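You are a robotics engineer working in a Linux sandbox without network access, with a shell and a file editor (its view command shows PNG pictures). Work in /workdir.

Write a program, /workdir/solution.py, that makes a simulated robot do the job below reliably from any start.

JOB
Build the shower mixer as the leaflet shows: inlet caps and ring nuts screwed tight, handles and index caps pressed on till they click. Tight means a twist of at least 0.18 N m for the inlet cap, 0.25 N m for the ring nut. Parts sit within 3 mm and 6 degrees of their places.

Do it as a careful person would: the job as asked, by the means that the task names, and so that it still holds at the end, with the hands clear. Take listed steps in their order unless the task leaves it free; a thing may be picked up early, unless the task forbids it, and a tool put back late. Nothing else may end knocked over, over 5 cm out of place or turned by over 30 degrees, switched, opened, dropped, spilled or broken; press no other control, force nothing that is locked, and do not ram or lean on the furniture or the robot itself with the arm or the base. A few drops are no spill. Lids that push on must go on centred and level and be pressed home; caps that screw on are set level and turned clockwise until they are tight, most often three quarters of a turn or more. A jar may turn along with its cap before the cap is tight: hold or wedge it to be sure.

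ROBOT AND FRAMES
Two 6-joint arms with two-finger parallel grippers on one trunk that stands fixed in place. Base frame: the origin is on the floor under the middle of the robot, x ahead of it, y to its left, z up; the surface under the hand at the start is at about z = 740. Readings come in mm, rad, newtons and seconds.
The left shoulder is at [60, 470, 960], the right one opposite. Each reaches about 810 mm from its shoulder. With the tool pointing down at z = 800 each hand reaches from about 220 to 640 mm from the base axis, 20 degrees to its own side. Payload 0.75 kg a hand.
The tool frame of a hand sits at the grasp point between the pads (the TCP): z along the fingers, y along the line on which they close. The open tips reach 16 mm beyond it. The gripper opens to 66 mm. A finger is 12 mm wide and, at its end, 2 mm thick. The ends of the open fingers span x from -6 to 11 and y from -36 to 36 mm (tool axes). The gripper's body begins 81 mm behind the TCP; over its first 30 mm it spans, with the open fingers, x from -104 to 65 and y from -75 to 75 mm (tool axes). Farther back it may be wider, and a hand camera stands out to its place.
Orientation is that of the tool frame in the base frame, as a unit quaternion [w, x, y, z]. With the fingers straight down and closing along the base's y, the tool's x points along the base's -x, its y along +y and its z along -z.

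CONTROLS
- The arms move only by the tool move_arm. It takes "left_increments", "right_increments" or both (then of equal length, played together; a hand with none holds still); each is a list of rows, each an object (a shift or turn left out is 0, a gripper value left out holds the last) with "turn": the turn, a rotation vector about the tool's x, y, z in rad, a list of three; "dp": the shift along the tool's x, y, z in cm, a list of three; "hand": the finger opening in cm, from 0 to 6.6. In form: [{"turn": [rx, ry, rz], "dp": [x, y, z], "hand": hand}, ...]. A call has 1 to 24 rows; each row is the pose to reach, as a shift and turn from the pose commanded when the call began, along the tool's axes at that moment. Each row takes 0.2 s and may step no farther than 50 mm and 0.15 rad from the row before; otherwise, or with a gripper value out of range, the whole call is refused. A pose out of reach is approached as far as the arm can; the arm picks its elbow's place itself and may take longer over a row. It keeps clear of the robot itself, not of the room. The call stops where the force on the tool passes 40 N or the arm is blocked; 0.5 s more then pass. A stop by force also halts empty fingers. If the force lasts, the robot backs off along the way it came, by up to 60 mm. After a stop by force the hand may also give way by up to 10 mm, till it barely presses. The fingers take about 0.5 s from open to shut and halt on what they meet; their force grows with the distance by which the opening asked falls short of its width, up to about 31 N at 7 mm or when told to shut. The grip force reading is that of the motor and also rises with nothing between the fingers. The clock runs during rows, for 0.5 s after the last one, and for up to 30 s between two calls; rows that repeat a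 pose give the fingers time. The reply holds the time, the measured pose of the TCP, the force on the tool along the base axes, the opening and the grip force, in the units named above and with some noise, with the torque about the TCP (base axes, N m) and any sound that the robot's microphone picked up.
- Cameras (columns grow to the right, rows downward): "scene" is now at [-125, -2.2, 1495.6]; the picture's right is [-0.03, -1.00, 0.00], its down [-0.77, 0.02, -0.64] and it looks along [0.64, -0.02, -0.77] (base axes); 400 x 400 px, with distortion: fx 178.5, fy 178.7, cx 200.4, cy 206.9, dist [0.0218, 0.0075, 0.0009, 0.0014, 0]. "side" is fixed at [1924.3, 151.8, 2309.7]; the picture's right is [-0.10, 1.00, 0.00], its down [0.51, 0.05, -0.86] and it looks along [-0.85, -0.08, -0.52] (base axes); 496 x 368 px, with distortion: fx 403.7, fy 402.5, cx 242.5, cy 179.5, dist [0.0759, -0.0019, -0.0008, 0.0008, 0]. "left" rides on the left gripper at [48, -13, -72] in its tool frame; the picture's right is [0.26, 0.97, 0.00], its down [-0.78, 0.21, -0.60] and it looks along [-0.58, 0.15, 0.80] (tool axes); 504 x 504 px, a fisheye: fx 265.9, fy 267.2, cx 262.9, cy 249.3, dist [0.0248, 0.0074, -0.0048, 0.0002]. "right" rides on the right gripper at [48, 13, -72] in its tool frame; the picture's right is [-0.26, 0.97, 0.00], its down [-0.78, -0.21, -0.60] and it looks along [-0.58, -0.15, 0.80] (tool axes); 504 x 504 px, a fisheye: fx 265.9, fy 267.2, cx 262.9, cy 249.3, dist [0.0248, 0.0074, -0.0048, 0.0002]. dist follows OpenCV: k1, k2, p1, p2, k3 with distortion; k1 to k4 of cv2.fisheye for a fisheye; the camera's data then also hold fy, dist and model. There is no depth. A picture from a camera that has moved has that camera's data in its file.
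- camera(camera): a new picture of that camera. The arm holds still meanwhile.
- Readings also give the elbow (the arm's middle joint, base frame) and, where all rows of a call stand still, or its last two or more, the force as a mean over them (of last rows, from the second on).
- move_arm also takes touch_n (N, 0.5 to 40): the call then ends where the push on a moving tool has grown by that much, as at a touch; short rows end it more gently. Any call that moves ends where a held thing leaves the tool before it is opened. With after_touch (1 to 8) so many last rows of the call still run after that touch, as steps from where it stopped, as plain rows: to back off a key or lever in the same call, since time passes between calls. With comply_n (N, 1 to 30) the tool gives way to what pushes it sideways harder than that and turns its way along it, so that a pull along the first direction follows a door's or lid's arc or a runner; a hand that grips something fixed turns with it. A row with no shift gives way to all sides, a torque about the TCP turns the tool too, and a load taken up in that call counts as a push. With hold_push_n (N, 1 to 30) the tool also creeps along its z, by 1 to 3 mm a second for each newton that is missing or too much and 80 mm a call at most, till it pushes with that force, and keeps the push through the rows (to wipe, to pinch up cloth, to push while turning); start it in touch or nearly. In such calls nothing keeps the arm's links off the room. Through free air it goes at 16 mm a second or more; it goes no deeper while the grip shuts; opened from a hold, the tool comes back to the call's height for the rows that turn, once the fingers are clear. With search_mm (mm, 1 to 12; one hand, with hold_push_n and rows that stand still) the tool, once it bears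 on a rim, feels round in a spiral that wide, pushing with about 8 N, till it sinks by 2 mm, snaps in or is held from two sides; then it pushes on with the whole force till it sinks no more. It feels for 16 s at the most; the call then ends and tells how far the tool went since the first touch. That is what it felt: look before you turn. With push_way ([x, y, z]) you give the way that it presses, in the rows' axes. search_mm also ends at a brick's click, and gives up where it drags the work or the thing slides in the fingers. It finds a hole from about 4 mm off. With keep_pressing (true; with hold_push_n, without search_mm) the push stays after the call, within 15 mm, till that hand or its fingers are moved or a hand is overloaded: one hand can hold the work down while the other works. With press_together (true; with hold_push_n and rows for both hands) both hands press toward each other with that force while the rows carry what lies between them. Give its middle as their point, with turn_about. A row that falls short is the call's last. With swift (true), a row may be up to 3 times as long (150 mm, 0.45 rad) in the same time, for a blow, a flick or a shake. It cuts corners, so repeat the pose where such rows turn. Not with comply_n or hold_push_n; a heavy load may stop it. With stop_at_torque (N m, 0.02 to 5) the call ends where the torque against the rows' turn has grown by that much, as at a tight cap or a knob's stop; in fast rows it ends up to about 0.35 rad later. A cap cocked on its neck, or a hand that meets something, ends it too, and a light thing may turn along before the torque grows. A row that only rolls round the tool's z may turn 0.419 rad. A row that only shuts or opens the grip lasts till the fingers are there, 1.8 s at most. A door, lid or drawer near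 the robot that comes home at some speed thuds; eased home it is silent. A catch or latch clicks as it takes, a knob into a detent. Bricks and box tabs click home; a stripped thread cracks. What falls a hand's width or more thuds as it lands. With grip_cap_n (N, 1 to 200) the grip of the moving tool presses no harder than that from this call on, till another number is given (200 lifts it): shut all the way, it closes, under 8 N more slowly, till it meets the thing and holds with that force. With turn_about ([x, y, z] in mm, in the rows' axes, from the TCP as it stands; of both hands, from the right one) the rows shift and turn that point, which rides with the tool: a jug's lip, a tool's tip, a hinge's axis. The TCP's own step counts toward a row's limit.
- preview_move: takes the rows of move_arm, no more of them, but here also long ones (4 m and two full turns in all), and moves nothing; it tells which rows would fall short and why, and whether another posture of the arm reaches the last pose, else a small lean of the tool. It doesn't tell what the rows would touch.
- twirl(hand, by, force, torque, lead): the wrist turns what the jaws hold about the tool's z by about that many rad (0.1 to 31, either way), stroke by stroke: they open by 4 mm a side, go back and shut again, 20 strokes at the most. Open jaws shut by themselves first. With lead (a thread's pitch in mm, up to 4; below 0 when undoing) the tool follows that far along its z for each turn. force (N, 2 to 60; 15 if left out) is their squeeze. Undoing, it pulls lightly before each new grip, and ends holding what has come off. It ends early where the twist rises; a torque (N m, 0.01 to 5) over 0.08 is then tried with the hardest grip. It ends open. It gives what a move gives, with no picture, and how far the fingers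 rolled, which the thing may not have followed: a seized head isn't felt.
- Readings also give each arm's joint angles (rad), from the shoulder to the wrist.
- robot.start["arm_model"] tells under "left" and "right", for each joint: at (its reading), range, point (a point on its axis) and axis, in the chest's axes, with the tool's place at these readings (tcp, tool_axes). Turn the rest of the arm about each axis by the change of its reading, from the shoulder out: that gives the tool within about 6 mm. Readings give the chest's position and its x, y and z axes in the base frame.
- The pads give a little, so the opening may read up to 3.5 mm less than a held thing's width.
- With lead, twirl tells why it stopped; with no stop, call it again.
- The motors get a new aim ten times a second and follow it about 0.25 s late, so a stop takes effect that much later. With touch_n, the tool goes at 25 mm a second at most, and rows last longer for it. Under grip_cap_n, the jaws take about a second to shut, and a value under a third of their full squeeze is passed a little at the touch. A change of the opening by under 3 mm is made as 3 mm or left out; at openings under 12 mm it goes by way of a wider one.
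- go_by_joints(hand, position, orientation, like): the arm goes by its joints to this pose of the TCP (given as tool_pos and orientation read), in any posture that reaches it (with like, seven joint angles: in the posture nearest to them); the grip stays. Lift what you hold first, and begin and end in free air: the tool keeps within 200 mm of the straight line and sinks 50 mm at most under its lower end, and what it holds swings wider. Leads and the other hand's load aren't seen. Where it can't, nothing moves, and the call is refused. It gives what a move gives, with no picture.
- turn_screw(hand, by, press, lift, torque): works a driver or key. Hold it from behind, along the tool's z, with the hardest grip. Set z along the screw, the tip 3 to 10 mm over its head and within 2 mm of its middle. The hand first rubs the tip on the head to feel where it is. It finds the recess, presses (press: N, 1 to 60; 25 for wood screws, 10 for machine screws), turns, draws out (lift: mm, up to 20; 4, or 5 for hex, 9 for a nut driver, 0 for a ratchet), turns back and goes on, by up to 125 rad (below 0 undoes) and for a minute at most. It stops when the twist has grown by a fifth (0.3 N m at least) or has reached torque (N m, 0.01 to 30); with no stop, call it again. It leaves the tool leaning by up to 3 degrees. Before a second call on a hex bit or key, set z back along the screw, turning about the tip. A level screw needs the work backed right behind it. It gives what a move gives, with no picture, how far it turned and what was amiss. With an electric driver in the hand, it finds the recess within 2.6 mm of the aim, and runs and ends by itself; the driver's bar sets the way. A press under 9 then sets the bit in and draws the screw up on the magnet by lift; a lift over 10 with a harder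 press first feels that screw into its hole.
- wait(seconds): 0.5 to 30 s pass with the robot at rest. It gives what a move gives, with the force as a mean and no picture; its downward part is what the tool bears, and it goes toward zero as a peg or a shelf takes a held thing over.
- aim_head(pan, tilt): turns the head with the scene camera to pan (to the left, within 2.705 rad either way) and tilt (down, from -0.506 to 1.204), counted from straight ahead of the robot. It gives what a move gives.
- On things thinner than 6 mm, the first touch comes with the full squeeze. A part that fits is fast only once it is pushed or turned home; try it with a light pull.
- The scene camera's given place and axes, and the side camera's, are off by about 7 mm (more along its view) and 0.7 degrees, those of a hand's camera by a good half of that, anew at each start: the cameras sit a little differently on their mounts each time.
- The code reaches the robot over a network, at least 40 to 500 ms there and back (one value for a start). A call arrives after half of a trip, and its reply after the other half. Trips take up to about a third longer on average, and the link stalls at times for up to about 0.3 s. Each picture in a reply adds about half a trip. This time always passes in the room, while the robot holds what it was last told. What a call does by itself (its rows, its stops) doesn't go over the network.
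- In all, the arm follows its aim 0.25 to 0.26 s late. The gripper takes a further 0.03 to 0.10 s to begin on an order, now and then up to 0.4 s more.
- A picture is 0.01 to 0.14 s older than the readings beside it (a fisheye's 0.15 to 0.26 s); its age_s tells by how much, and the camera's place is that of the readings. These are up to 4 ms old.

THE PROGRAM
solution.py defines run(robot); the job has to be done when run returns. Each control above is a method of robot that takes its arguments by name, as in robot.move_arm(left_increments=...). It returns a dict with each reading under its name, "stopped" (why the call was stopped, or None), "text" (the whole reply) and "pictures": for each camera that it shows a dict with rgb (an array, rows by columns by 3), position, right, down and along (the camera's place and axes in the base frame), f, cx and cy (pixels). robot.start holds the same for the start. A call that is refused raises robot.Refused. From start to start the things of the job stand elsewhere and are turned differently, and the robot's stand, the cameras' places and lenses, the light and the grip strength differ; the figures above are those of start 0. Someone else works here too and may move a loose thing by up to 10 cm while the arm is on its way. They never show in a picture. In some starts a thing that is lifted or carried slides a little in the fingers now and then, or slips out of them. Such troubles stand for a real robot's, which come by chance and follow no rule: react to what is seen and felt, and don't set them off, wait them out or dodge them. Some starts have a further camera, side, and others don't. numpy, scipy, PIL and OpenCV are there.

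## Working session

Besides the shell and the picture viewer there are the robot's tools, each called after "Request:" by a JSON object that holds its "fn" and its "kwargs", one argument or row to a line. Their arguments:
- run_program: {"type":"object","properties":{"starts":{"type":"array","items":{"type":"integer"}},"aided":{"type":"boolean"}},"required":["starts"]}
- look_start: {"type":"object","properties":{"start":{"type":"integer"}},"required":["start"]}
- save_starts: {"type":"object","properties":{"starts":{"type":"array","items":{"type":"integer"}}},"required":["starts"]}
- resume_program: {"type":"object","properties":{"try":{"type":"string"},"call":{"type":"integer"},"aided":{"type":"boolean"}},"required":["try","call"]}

Start 0 reads:
clock: 0.0
left_tool_pos: [329.1, 131.4, 988.5]
left_orientation: [-0.004, 0.0, 1.0, 0.005]
left_force: [-0.6, -0.4, 0.2]
left_moment: [-0.04, -0.02, 0.01]
left_finger_gap: 66.0
left_grip_force: 0.0
left_joint angles: [0.899, 0.274, 0.0, 1.445, 0.0, 1.436, 0.899]
left_elbow: [145.9, 360.9, 1233.1]
right_tool_pos: [367.2, -200.6, 1046.0]
right_orientation: [-0.003, -0.001, 1.0, -0.003]
right_force: [0.0, -0.3, 0.9]
right_moment: [-0.02, -0.03, -0.01]
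right_finger_gap: 66.0
right_grip_force: 0.0
right_joint angles: [0.721, 0.173, 0.0, 1.395, -0.002, 1.583, 0.719]
right_elbow: [143.0, -396.9, 1244.9]
chest position: [-0.1, -0.2, 960.1]
chest axes: [[1.0, 0.0004, 0.0], [-0.0004, 1.0, 0.0], [0.0, 0.0, 1.0]]
head pan, tilt: [-0.026, 0.874]
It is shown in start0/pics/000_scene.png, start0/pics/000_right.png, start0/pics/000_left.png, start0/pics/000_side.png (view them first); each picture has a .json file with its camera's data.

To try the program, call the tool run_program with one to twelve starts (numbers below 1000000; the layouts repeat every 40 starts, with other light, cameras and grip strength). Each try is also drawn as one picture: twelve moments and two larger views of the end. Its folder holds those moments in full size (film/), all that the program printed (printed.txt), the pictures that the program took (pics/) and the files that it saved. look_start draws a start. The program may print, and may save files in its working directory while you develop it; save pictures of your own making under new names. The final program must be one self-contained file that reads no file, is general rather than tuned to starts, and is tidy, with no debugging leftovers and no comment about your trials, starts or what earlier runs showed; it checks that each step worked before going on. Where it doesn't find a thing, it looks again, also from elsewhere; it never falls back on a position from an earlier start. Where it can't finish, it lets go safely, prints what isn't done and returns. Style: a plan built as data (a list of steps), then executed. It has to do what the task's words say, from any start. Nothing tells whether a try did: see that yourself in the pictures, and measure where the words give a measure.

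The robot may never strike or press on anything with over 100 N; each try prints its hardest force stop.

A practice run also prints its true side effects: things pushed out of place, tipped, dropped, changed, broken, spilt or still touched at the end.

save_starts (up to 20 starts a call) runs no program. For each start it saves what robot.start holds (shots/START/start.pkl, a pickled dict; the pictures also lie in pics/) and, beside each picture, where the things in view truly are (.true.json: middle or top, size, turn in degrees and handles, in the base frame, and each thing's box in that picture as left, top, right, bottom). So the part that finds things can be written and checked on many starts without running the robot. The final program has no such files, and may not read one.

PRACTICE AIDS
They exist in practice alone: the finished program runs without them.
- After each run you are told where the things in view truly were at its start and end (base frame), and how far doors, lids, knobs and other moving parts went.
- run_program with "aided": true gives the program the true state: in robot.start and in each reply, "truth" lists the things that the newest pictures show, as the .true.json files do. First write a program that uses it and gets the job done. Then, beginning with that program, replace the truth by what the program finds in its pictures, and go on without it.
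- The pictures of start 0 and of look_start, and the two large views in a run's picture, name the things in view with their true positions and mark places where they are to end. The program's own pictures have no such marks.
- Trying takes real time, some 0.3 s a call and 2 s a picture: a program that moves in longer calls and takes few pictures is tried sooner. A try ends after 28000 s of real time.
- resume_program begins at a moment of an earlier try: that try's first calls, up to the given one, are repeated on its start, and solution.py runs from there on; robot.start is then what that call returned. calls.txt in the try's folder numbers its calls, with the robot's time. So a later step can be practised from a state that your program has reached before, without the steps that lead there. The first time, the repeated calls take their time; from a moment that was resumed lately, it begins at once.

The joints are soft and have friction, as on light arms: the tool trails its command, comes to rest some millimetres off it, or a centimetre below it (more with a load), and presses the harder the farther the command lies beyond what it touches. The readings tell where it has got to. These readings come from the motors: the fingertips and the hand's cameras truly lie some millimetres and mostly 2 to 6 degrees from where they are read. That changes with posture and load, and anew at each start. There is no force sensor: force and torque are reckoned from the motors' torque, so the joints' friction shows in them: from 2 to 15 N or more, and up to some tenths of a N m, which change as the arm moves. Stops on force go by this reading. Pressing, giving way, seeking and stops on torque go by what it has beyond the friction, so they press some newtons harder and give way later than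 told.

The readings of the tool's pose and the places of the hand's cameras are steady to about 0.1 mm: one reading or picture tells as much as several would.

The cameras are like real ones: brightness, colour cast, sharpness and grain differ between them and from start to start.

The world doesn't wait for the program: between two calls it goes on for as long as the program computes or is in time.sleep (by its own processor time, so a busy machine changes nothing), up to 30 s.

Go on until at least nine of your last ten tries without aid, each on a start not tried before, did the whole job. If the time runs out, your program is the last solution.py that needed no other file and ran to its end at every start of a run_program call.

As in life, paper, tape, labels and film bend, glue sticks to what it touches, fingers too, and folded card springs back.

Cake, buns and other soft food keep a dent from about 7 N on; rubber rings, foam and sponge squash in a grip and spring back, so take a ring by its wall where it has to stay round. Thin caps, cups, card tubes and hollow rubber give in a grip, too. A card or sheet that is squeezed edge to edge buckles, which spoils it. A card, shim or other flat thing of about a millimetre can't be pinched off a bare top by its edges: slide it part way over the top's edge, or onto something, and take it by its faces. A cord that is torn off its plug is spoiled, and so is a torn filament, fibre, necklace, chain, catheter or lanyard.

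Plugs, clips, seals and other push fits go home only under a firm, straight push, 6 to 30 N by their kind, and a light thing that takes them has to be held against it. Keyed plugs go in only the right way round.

```bash
cd /workdir && ls -laR . | head -60 && cat start0/pics/*.json | head -150; nproc; free -g; python3 -c "import sys,numpy,scipy,cv2,PIL;print(sys.version,numpy.__version__,scipy.__version__,cv2.__version__,PIL.__version__)"; pip list 2>/dev/null | head -80
```

```text
.:
total 16
drwxr-xr-x  4 agent agent 4096 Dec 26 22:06 .
drwxr-xr-x 22 root  root  4096 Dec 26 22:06 ..
drwxr-xr-x  2 agent agent 4096 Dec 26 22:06 pics
drwxr-xr-x  3 agent agent 4096 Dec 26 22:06 start0

./pics:
total 8
drwxr-xr-x 2 agent agent 4096 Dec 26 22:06 .
drwxr-xr-x 4 agent agent 4096 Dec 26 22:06 ..

./start0:
total 12
drwxr-xr-x 3 agent agent 4096 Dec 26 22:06 .
drwxr-xr-x 4 agent agent 4096 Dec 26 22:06 ..
drwxr-xr-x 2 agent agent 4096 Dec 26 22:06 pics

./start0/pics:
total 1164
drwxr-xr-x 2 agent agent   4096 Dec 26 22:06 .
drwxr-xr-x 3 agent agent   4096 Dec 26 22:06 ..
-rw-r--r-- 1 agent agent    271 Jan  1  1970 000_left.json
-rw-r--r-- 1 agent agent 297275 Jan  1  1970 000_left.png
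-rw-r--r-- 1 agent agent    275 Jan  1  1970 000_right.json
-rw-r--r-- 1 agent agent 320324 Jan  1  1970 000_right.png
-rw-r--r-- 1 agent agent    274 Jan  1  1970 000_scene.json
-rw-r--r-- 1 agent agent 257590 Jan  1  1970 000_scene.png
-rw-r--r-- 1 agent agent    276 Jan  1  1970 000_side.json
-rw-r--r-- 1 agent agent 285291 Jan  1  1970 000_side.png
{"position": [281.7, 117.9, 1060.7], "right": [-0.2574, 0.9662, 0.012], "down": [0.7791, 0.2002, 0.5941], "along": [0.5716, 0.1622, -0.8044], "f": 265.9, "cx": 262.9, "cy": 249.3, "fy": 267.2, "dist": [0.0248, 0.0074, -0.0048, 0.0002], "model": "fisheye", "age_s": 0.191}{"position": [319.6, -186.6, 1119.1], "right": [0.2533, 0.9673, -0.0086], "down": [0.7783, -0.1986, 0.5956], "along": [0.5745, -0.1576, -0.8032], "f": 265.9, "cx": 262.9, "cy": 249.3, "fy": 267.2, "dist": [0.0248, 0.0074, -0.0048, 0.0002], "model": "fisheye", "age_s": 0.159}{"position": [-125.0, -2.2, 1495.6], "right": [-0.0258, -0.9997, 0.0], "down": [-0.7674, 0.0198, -0.6409], "along": [0.6406, -0.0166, -0.7677], "f": 178.5, "cx": 200.4, "cy": 206.9, "fy": 178.7, "dist": [0.0218, 0.0075, 0.0009, 0.0014, 0], "model": "radial", "age_s": 0.097}{"position": [1924.3, 151.8, 2309.7], "right": [-0.0959, 0.9954, 0.0], "down": [0.5148, 0.0496, -0.8559], "along": [-0.8519, -0.0821, -0.5172], "f": 403.7, "cx": 242.5, "cy": 179.5, "fy": 402.5, "dist": [0.0759, -0.0019, -0.0008, 0.0008, 0], "model": "radial", "age_s": 0.092}2
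               total        used        free      shared  buff/cache   available
Mem:               3           0           3           0           0           3
Swap:              0           0           0
3.13.15 (main, Aug  5 2026, 12:25:43) [GCC 15.3.0] 2.3.5 1.16.1 4.12.0 12.3.0
```

View /workdir/start0/pics/000_scene.png

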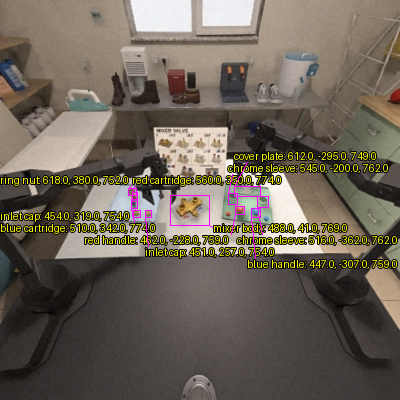

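View /workdir/start0/pics/000_right.png

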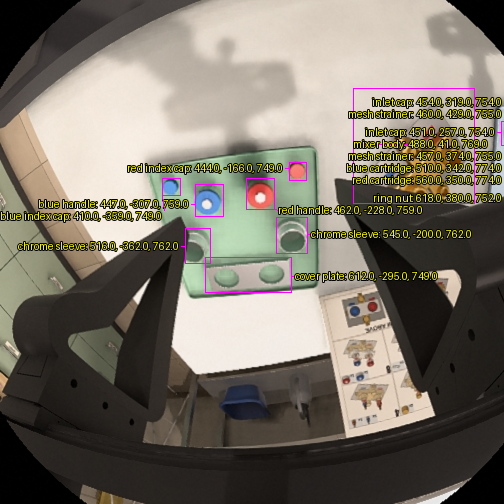

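View /workdir/start0/pics/000_left.png

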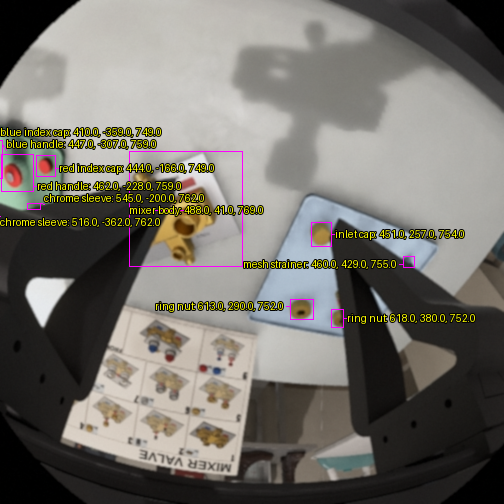

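View /workdir/start0/pics/000_side.png

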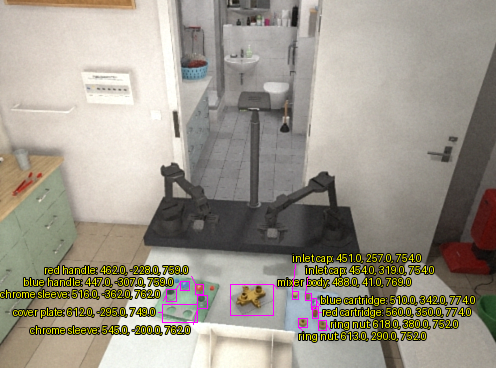

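Request:
{"fn": "save_starts", "kwargs": {
  "starts": [0,1,2,3,4,5,6,7,8,9,10,11,12,13,14,15,16,17,18,19]
}}

```text
shots/0: start.pkl, pics/000_scene.true.json, pics/000_right.true.json, pics/000_left.true.json, pics/000_side.true.json
shots/1: start.pkl, pics/000_scene.true.json, pics/000_right.true.json, pics/000_left.true.json
shots/2: start.pkl, pics/000_scene.true.json, pics/000_right.true.json, pics/000_left.true.json, pics/000_side.true.json
shots/3: start.pkl, pics/000_scene.true.json, pics/000_right.true.json, pics/000_left.true.json, pics/000_side.true.json
shots/4: start.pkl, pics/000_scene.true.json, pics/000_right.true.json, pics/000_left.true.json, pics/000_side.true.json
shots/5: start.pkl, pics/000_scene.true.json, pics/000_right.true.json, pics/000_left.true.json, pics/000_side.true.json
shots/6: start.pkl, pics/000_scene.true.json, pics/000_right.true.json, pics/000_left.true.json, pics/000_side.true.json
shots/7: start.pkl, pics/000_scene.true.json, pics/000_right.true.json, pics/000_left.true.json, pics/000_side.true.json
shots/8: start.pkl, pics/000_scene.true.json, pics/000_right.true.json, pics/000_left.true.json, pics/000_side.true.json
shots/9: start.pkl, pics/000_scene.true.json, pics/000_right.true.json, pics/000_left.true.json, pics/000_side.true.json
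shots/10: start.pkl, pics/000_scene.true.json, pics/000_right.true.json, pics/000_left.true.json, pics/000_side.true.json
shots/11: start.pkl, pics/000_scene.true.json, pics/000_right.true.json, pics/000_left.true.json, pics/000_side.true.json
shots/12: start.pkl, pics/000_scene.true.json, pics/000_right.true.json, pics/000_left.true.json, pics/000_side.true.json
shots/13: start.pkl, pics/000_scene.true.json, pics/000_right.true.json, pics/000_left.true.json, pics/000_side.true.json
shots/14: start.pkl, pics/000_scene.true.json, pics/000_right.true.json, pics/000_left.true.json, pics/000_side.true.json
shots/15: start.pkl, pics/000_scene.true.json, pics/000_right.true.json, pics/000_left.true.json, pics/000_side.true.json
shots/16: start.pkl, pics/000_scene.true.json, pics/000_right.true.json, pics/000_left.true.json, pics/000_side.true.json
shots/17: start.pkl, pics/000_scene.true.json, pics/000_right.true.json, pics/000_left.true.json, pics/000_side.true.json
shots/18: start.pkl, pics/000_scene.true.json, pics/000_right.true.json, pics/000_left.true.json, pics/000_side.true.json
shots/19: start.pkl, pics/000_scene.true.json, pics/000_right.true.json, pics/000_left.true.json, pics/000_side.true.json
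```

Request:
{"fn": "look_start", "kwargs": {
  "start": 1
}}

```text
clock: 0.0
left_tool_pos: [387.7, 157.0, 963.5]
left_orientation: [-0.004, 0.0, 1.0, 0.004]
left_force: [-0.4, -0.1, 0.6]
left_moment: [0.0, -0.01, 0.0]
left_finger_gap: 65.9
left_grip_force: 0.1
left_joint angles: [0.763, 0.36, 0.0, 1.401, 0.0, 1.395, 0.761]
left_elbow: [177.1, 359.1, 1220.0]
right_tool_pos: [308.0, -174.3, 1089.9]
right_orientation: [-0.004, -0.001, 1.0, -0.004]
right_force: [0.6, -0.5, 0.0]
right_moment: [0.01, -0.02, -0.02]
right_finger_gap: 65.9
right_grip_force: 0.0
right_joint angles: [0.871, 0.105, 0.0, 1.34, 0.003, 1.709, 0.869]
right_elbow: [118.0, -400.9, 1252.0]
chest position: [-0.0, 0.1, 960.0]
chest axes: [[1.0, 0.0, 0.0], [0.0, 1.0, 0.0], [0.0, 0.0, 1.0]]
head pan, tilt: [0.138, 0.962]
pictures: runs/002_start1/pics/000_scene.png, runs/002_start1/pics/000_right.png, runs/002_start1/pics/000_left.png
```

Request:
{"fn": "save_starts", "kwargs": {
  "starts": [20,21,22,23,24,25,26,27,28,29,30,31,32,33,34,35,36,37,38,39]
}}

```text
shots/20: start.pkl, pics/000_scene.true.json, pics/000_right.true.json, pics/000_left.true.json, pics/000_side.true.json
shots/21: start.pkl, pics/000_scene.true.json, pics/000_right.true.json, pics/000_left.true.json, pics/000_side.true.json
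shots/22: start.pkl, pics/000_scene.true.json, pics/000_right.true.json, pics/000_left.true.json
shots/23: start.pkl, pics/000_scene.true.json, pics/000_right.true.json, pics/000_left.true.json
shots/24: start.pkl, pics/000_scene.true.json, pics/000_right.true.json, pics/000_left.true.json, pics/000_side.true.json
shots/25: start.pkl, pics/000_scene.true.json, pics/000_right.true.json, pics/000_left.true.json, pics/000_side.true.json
shots/26: start.pkl, pics/000_scene.true.json, pics/000_right.true.json, pics/000_left.true.json, pics/000_side.true.json
shots/27: start.pkl, pics/000_scene.true.json, pics/000_right.true.json, pics/000_left.true.json, pics/000_side.true.json
shots/28: start.pkl, pics/000_scene.true.json, pics/000_right.true.json, pics/000_left.true.json, pics/000_side.true.json
shots/29: start.pkl, pics/000_scene.true.json, pics/000_right.true.json, pics/000_left.true.json, pics/000_side.true.json
shots/30: start.pkl, pics/000_scene.true.json, pics/000_right.true.json, pics/000_left.true.json, pics/000_side.true.json
shots/31: start.pkl, pics/000_scene.true.json, pics/000_right.true.json, pics/000_left.true.json
shots/32: start.pkl, pics/000_scene.true.json, pics/000_right.true.json, pics/000_left.true.json, pics/000_side.true.json
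shots/33: start.pkl, pics/000_scene.true.json, pics/000_right.true.json, pics/000_left.true.json
shots/34: start.pkl, pics/000_scene.true.json, pics/000_right.true.json, pics/000_left.true.json, pics/000_side.true.json
shots/35: start.pkl, pics/000_scene.true.json, pics/000_right.true.json, pics/000_left.true.json, pics/000_side.true.json
shots/36: start.pkl, pics/000_scene.true.json, pics/000_right.true.json, pics/000_left.true.json, pics/000_side.true.json
shots/37: start.pkl, pics/000_scene.true.json, pics/000_right.true.json, pics/000_left.true.json, pics/000_side.true.json
shots/38: start.pkl, pics/000_scene.true.json, pics/000_right.true.json, pics/000_left.true.json, pics/000_side.true.json
shots/39: start.pkl, pics/000_scene.true.json, pics/000_right.true.json, pics/000_left.true.json, pics/000_side.true.json
```

```bash
cd /workdir && ls shots/0 shots/0/pics; cat shots/0/pics/000_right.true.json; echo; cat shots/0/pics/000_left.true.json; echo; python3 -c "
import pickle
d=pickle.load(open('shots/0/start.pkl','rb'))
for k,v in d.items():
    if k=='pictures':
        for n,p in v.items(): print(n,{a:(b if a!='rgb' else b.shape) for a,b in p.items()})
    else: print(k,':',v)
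"
```

```text
shots/0:
pics
start.pkl

shots/0/pics:
000_left.json
000_left.png
000_left.true.json
000_right.json
000_right.png
000_right.true.json
000_scene.json
000_scene.png
000_scene.true.json
000_side.json
000_side.png
000_side.true.json
{"time_s": 0.0, "things": [{"name": "mixer body", "centre": [488.0, 41.0, 769.0], "size": [176.0, 154.0, 58.0], "yaw": -54.0, "tilt": 0, "foot_top_z": [740.0, 798.0], "box": [353, 88, 474, 203]}, {"name": "mesh strainer", "centre": [460.0, 429.0, 755.0], "size": [13.0, 13.0, 22.0], "yaw": -93.0, "tilt": 0, "foot_top_z": [744.0, 766.0], "box": [552, 125, 562, 138]}, {"name": "red cartridge", "centre": [560.0, 350.0, 774.0], "size": [25.0, 25.0, 61.0], "yaw": -161.0, "tilt": 0, "foot_top_z": [744.0, 805.0], "box": [526, 171, 552, 192]}, {"name": "chrome sleeve", "centre": [545.0, -200.0, 762.0], "size": [50.0, 50.0, 36.0], "yaw": -100.0, "tilt": 0, "foot_top_z": [744.0, 780.0], "box": [276, 217, 307, 253]}, {"name": "mesh strainer", "centre": [457.0, 374.0, 755.0], "size": [13.0, 13.0, 22.0], "yaw": -93.0, "tilt": 0, "foot_top_z": [744.0, 766.0], "box": [539, 125, 553, 139]}, {"name": "blue cartridge", "centre": [510.0, 342.0, 774.0], "size": [21.0, 21.0, 61.0], "yaw": -180.0, "tilt": 0, "foot_top_z": [744.0, 805.0], "box": [528, 150, 555, 171]}, {"name": "chrome sleeve", "centre": [516.0, -362.0, 762.0], "size": [50.0, 50.0, 36.0], "yaw": -100.0, "tilt": 0, "foot_top_z": [744.0, 780.0], "box": [185, 228, 210, 263]}, {"name": "cover plate", "centre": [612.0, -295.0, 749.0], "size": [152.0, 58.0, 10.0], "yaw": -100.0, "tilt": 0, "foot_top_z": [744.0, 754.0], "box": [205, 257, 291, 292]}, {"name": "inlet cap", "centre": [454.0, 319.0, 754.0], "size": [28.0, 28.0, 21.0], "yaw": -93.0, "tilt": 0, "foot_top_z": [744.0, 765.0], "box": [520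, 120, 541, 144]}, {"name": "ring nut", "centre": [618.0, 380.0, 752.0], "size": [39.0, 39.0, 16.0], "yaw": -93.0, "tilt": 0, "foot_top_z": [744.0, 760.0], "box": [528, 189, 544, 211]}, {"name": "red handle", "centre": [462.0, -228.0, 759.0], "size": [40.0, 40.0, 31.0], "yaw": -100.0, "tilt": 0, "foot_top_z": [744.0, 775.0], "box": [246, 178, 274, 209]}, {"name": "red index cap", "centre": [444.0, -166.0, 749.0], "size": [24.0, 24.0, 11.0], "yaw": -100.0, "tilt": 0, "foot_top_z": [744.0, 755.0], "box": [289, 162, 306, 180]}, {"name": "inlet cap", "centre": [451.0, 257.0, 754.0], "size": [28.0, 28.0, 21.0], "yaw": -93.0, "tilt": 0, "foot_top_z": [744.0, 765.0], "box": [501, 121, 523, 145]}, {"name": "ring nut", "centre": [613.0, 290.0, 752.0], "size": [39.0, 39.0, 16.0], "yaw": -93.0, "tilt": 0, "foot_top_z": [744.0, 760.0]}, {"name": "blue handle", "centre": [447.0, -307.0, 759.0], "size": [40.0, 40.0, 31.0], "yaw": -100.0, "tilt": 0, "foot_top_z": [744.0, 775.0], "box": [195, 184, 223, 216]}, {"name": "blue index cap", "centre": [410.0, -359.0, 749.0], "size": [24.0, 24.0, 11.0], "yaw": -100.0, "tilt": 0, "foot_top_z": [744.0, 755.0], "box": [162, 178, 180, 195]}]}
{"time_s": 0.0, "things": [{"name": "mixer body", "centre": [488.0, 41.0, 769.0], "size": [176.0, 154.0, 58.0], "yaw": -54.0, "tilt": 0, "foot_top_z": [740.0, 798.0], "box": [129, 151, 242, 266]}, {"name": "mesh strainer", "centre": [460.0, 429.0, 755.0], "size": [13.0, 13.0, 22.0], "yaw": -93.0, "tilt": 0, "foot_top_z": [744.0, 766.0], "box": [403, 256, 414, 267]}, {"name": "red cartridge", "centre": [560.0, 350.0, 774.0], "size": [25.0, 25.0, 61.0], "yaw": -161.0, "tilt": 0, "foot_top_z": [744.0, 805.0]}, {"name": "chrome sleeve", "centre": [545.0, -200.0, 762.0], "size": [50.0, 50.0, 36.0], "yaw": -100.0,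 "tilt": 0, "foot_top_z": [744.0, 780.0], "box": [27, 203, 40, 209]}, {"name": "mesh strainer", "centre": [457.0, 374.0, 755.0], "size": [13.0, 13.0, 22.0], "yaw": -93.0, "tilt": 0, "foot_top_z": [744.0, 766.0]}, {"name": "blue cartridge", "centre": [510.0, 342.0, 774.0], "size": [21.0, 21.0, 61.0], "yaw": -180.0, "tilt": 0, "foot_top_z": [744.0, 805.0]}, {"name": "chrome sleeve", "centre": [516.0, -362.0, 762.0], "size": [50.0, 50.0, 36.0], "yaw": -100.0, "tilt": 0, "foot_top_z": [744.0, 780.0], "box": [-40, 172, -8, 207]}, {"name": "cover plate", "centre": [612.0, -295.0, 749.0], "size": [152.0, 58.0, 10.0], "yaw": -100.0, "tilt": 0, "foot_top_z": [744.0, 754.0]}, {"name": "inlet cap", "centre": [454.0, 319.0, 754.0], "size": [28.0, 28.0, 21.0], "yaw": -93.0, "tilt": 0, "foot_top_z": [744.0, 765.0]}, {"name": "ring nut", "centre": [618.0, 380.0, 752.0], "size": [39.0, 39.0, 16.0], "yaw": -93.0, "tilt": 0, "foot_top_z": [744.0, 760.0], "box": [331, 309, 343, 327]}, {"name": "red handle", "centre": [462.0, -228.0, 759.0], "size": [40.0, 40.0, 31.0], "yaw": -100.0, "tilt": 0, "foot_top_z": [744.0, 775.0], "box": [1, 154, 33, 191]}, {"name": "red index cap", "centre": [444.0, -166.0, 749.0], "size": [24.0, 24.0, 11.0], "yaw": -100.0, "tilt": 0, "foot_top_z": [744.0, 755.0], "box": [36, 155, 55, 176]}, {"name": "inlet cap", "centre": [451.0, 257.0, 754.0], "size": [28.0, 28.0, 21.0], "yaw": -93.0, "tilt": 0, "foot_top_z": [744.0, 765.0], "box": [311, 222, 331, 246]}, {"name": "ring nut", "centre": [613.0, 290.0, 752.0], "size": [39.0, 39.0, 16.0], "yaw": -93.0, "tilt": 0, "foot_top_z": [744.0, 760.0], "box": [290, 299, 313, 319]}, {"name": "blue handle", "centre": [447.0, -307.0, 759.0], "size": [40.0, 40.0, 31.0], "yaw": -100.0, "tilt": 0, "foot_top_z": [744.0, 775.0], "box":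 [-29, 140, 2, 178]}, {"name": "blue index cap", "centre": [410.0, -359.0, 749.0], "size": [24.0, 24.0, 11.0], "yaw": -100.0, "tilt": 0, "foot_top_z": [744.0, 755.0], "box": [-38, 123, -21, 147]}]}
stopped : None
text : clock: 0.0
left_tool_pos: [329.1, 131.4, 988.5]
left_orientation: [-0.004, 0.0, 1.0, 0.005]
left_force: [-0.6, -0.4, 0.2]
left_moment: [-0.04, -0.02, 0.01]
left_finger_gap: 66.0
left_grip_force: 0.0
left_joint angles: [0.899, 0.274, 0.0, 1.445, 0.0, 1.436, 0.899]
left_elbow: [145.9, 360.9, 1233.1]
right_tool_pos: [367.2, -200.6, 1046.0]
right_orientation: [-0.003, -0.001, 1.0, -0.003]
right_force: [0.0, -0.3, 0.9]
right_moment: [-0.02, -0.03, -0.01]
right_finger_gap: 66.0
right_grip_force: 0.0
right_joint angles: [0.721, 0.173, 0.0, 1.395, -0.002, 1.583, 0.719]
right_elbow: [143.0, -396.9, 1244.9]
chest position: [-0.1, -0.2, 960.1]
chest axes: [[1.0, 0.0004, 0.0], [-0.0004, 1.0, 0.0], [0.0, 0.0, 1.0]]
head pan, tilt: [-0.026, 0.874]
clock : 0.0
left_tool_pos : [329.1, 131.4, 988.5]
left_orientation : [-0.004, 0.0, 1.0, 0.005]
left_force : [-0.6, -0.4, 0.2]
left_moment : [-0.04, -0.02, 0.01]
left_finger_gap : 66.0
left_grip_force : 0.0
left_joint angles : [0.899, 0.274, 0.0, 1.445, 0.0, 1.436, 0.899]
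left_elbow : [145.9, 360.9, 1233.1]
right_tool_pos : [367.2, -200.6, 1046.0]
right_orientation : [-0.003, -0.001, 1.0, -0.003]
right_force : [0.0, -0.3, 0.9]
right_moment : [-0.02, -0.03, -0.01]
right_finger_gap : 66.0
right_grip_force : 0.0
right_joint angles : [0.721, 0.173, 0.0, 1.395, -0.002, 1.583, 0.719]
right_elbow : [143.0, -396.9, 1244.9]
chest position : [-0.1, -0.2, 960.1]
chest axes : [[1.0, 0.0004, 0.0], [-0.0004, 1.0, 0.0], [0.0, 0.0, 1.0]]
head pan, tilt : [-0.026, 0.874]
scene {'position': array([-125. ,   -2.2, 1495.6]), 'right': array([-0.0258, -0.9997,  0.    ]), 'down': array([-0.7674,  0.0198, -0.6409]), 'along': array([ 0.6406, -0.0166, -0.7677]), 'f': 178.5, 'cx': 200.4, 'cy': 206.9, 'fy': 178.7, 'dist': array([0.0218, 0.0075, 0.0009, 0.0014, 0.    ]), 'model': 'radial', 'age_s': 0.097, 'rgb': (400, 400, 3)}
right {'position': array([ 319.6, -186.6, 1119.1]), 'right': array([ 0.2533,  0.9673, -0.0086]), 'down': array([ 0.7783, -0.1986,  0.5956]), 'along': array([ 0.5745, -0.1576, -0.8032]), 'f': 265.9, 'cx': 262.9, 'cy': 249.3, 'fy': 267.2, 'dist': array([ 0.0248,  0.0074, -0.0048,  0.0002]), 'model': 'fisheye', 'age_s': 0.159, 'rgb': (504, 504, 3)}
left {'position': array([ 281.7,  117.9, 1060.7]), 'right': array([-0.2574,  0.9662,  0.012 ]), 'down': array([0.7791, 0.2002, 0.5941]), 'along': array([ 0.5716,  0.1622, -0.8044]), 'f': 265.9, 'cx': 262.9, 'cy': 249.3, 'fy': 267.2, 'dist': array([ 0.0248,  0.0074, -0.0048,  0.0002]), 'model': 'fisheye', 'age_s': 0.191, 'rgb': (504, 504, 3)}
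side {'position': array([1924.3,  151.8, 2309.7]), 'right': array([-0.0959,  0.9954,  0.    ]), 'down': array([ 0.5148,  0.0496, -0.8559]), 'along': array([-0.8519, -0.0821, -0.5172]), 'f': 403.7, 'cx': 242.5, 'cy': 179.5, 'fy': 402.5, 'dist': array([ 0.0759, -0.0019, -0.0008,  0.0008,  0.    ]), 'model': 'radial', 'age_s': 0.092, 'rgb': (368, 496, 3)}
arm_model : {'left': {'at': [0.89972, 0.27471, 0.0, 1.44461, 0.0, 1.43588, 0.89884], 'range': [[-3.05433, 3.05433], [-1.81514, 1.22173], [0.0, 0.0], [0.03491, 3.10669], [-3.05433, 3.05433], [-1.8326, 2.19911], [-3.05433, 3.05433]], 'point': [[60.0, 470.0, -48.0], [60.0, 470.0, 0.0], [60.0, 470.0, 0.0], [146.3, 361.4, 272.6], [269.3, 206.5, 243.0], [330.8, 129.0, 228.2], [329.9, 130.2, 123.4]], 'axis': [[0.0, 0.0, -1.0], [0.7831, 0.6219, 0.0], [0.0, 0.0, 0.0], [0.7831, 0.6219, 0.0], [-0.615, 0.7745, 0.148], [0.7831, 0.6219, 0.0001], [0.0085, -0.0108, 0.9999]], 'slides': [False, False, False, False, False, False, False], 'tcp': [329.1, 131.2, 28.5], 'tool_axes': [[-1.0, 0.0, 0.0077], [0.0001, 0.9999, 0.0108], [-0.0077, 0.0108, -0.9999]]}, 'right': {'at': [0.72117, 0.17349, 0.0, 1.39504, -0.00192, 1.58266, 0.71925], 'range': [[-3.05433, 3.05433], [-1.81514, 1.22173], [0.0, 0.0], [0.03491, 3.10669], [-3.05433, 3.05433], [-1.8326, 2.19911], [-3.05433, 3.05433]], 'point': [[60.0, -470.0, -48.1], [60.0, -470.0, 0.0], [60.0, -470.0, 0.0], [143.0, -397.1, 285.2], [293.2, -265.0, 285.7], [368.3, -199.0, 285.9], [367.7, -199.8, 181.1]], 'axis': [[0.0, 0.0, 1.0], [-0.6602, 0.7511, 0.0], [0.0, 0.0, 0.0], [-0.6602, 0.7511, 0.0], [0.7511, 0.6602, 0.0023], [-0.6602, 0.7511, -0.0019], [-0.006, -0.0078, -1.0]], 'slides': [False, False, False, False, False, False, False], 'tcp': [367.2, -200.6, 86.2], 'tool_axes': [[-1.0, -0.0011, 0.0052], [-0.0011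, 1.0, -0.0078], [-0.0052, -0.0078, -1.0]]}}
```

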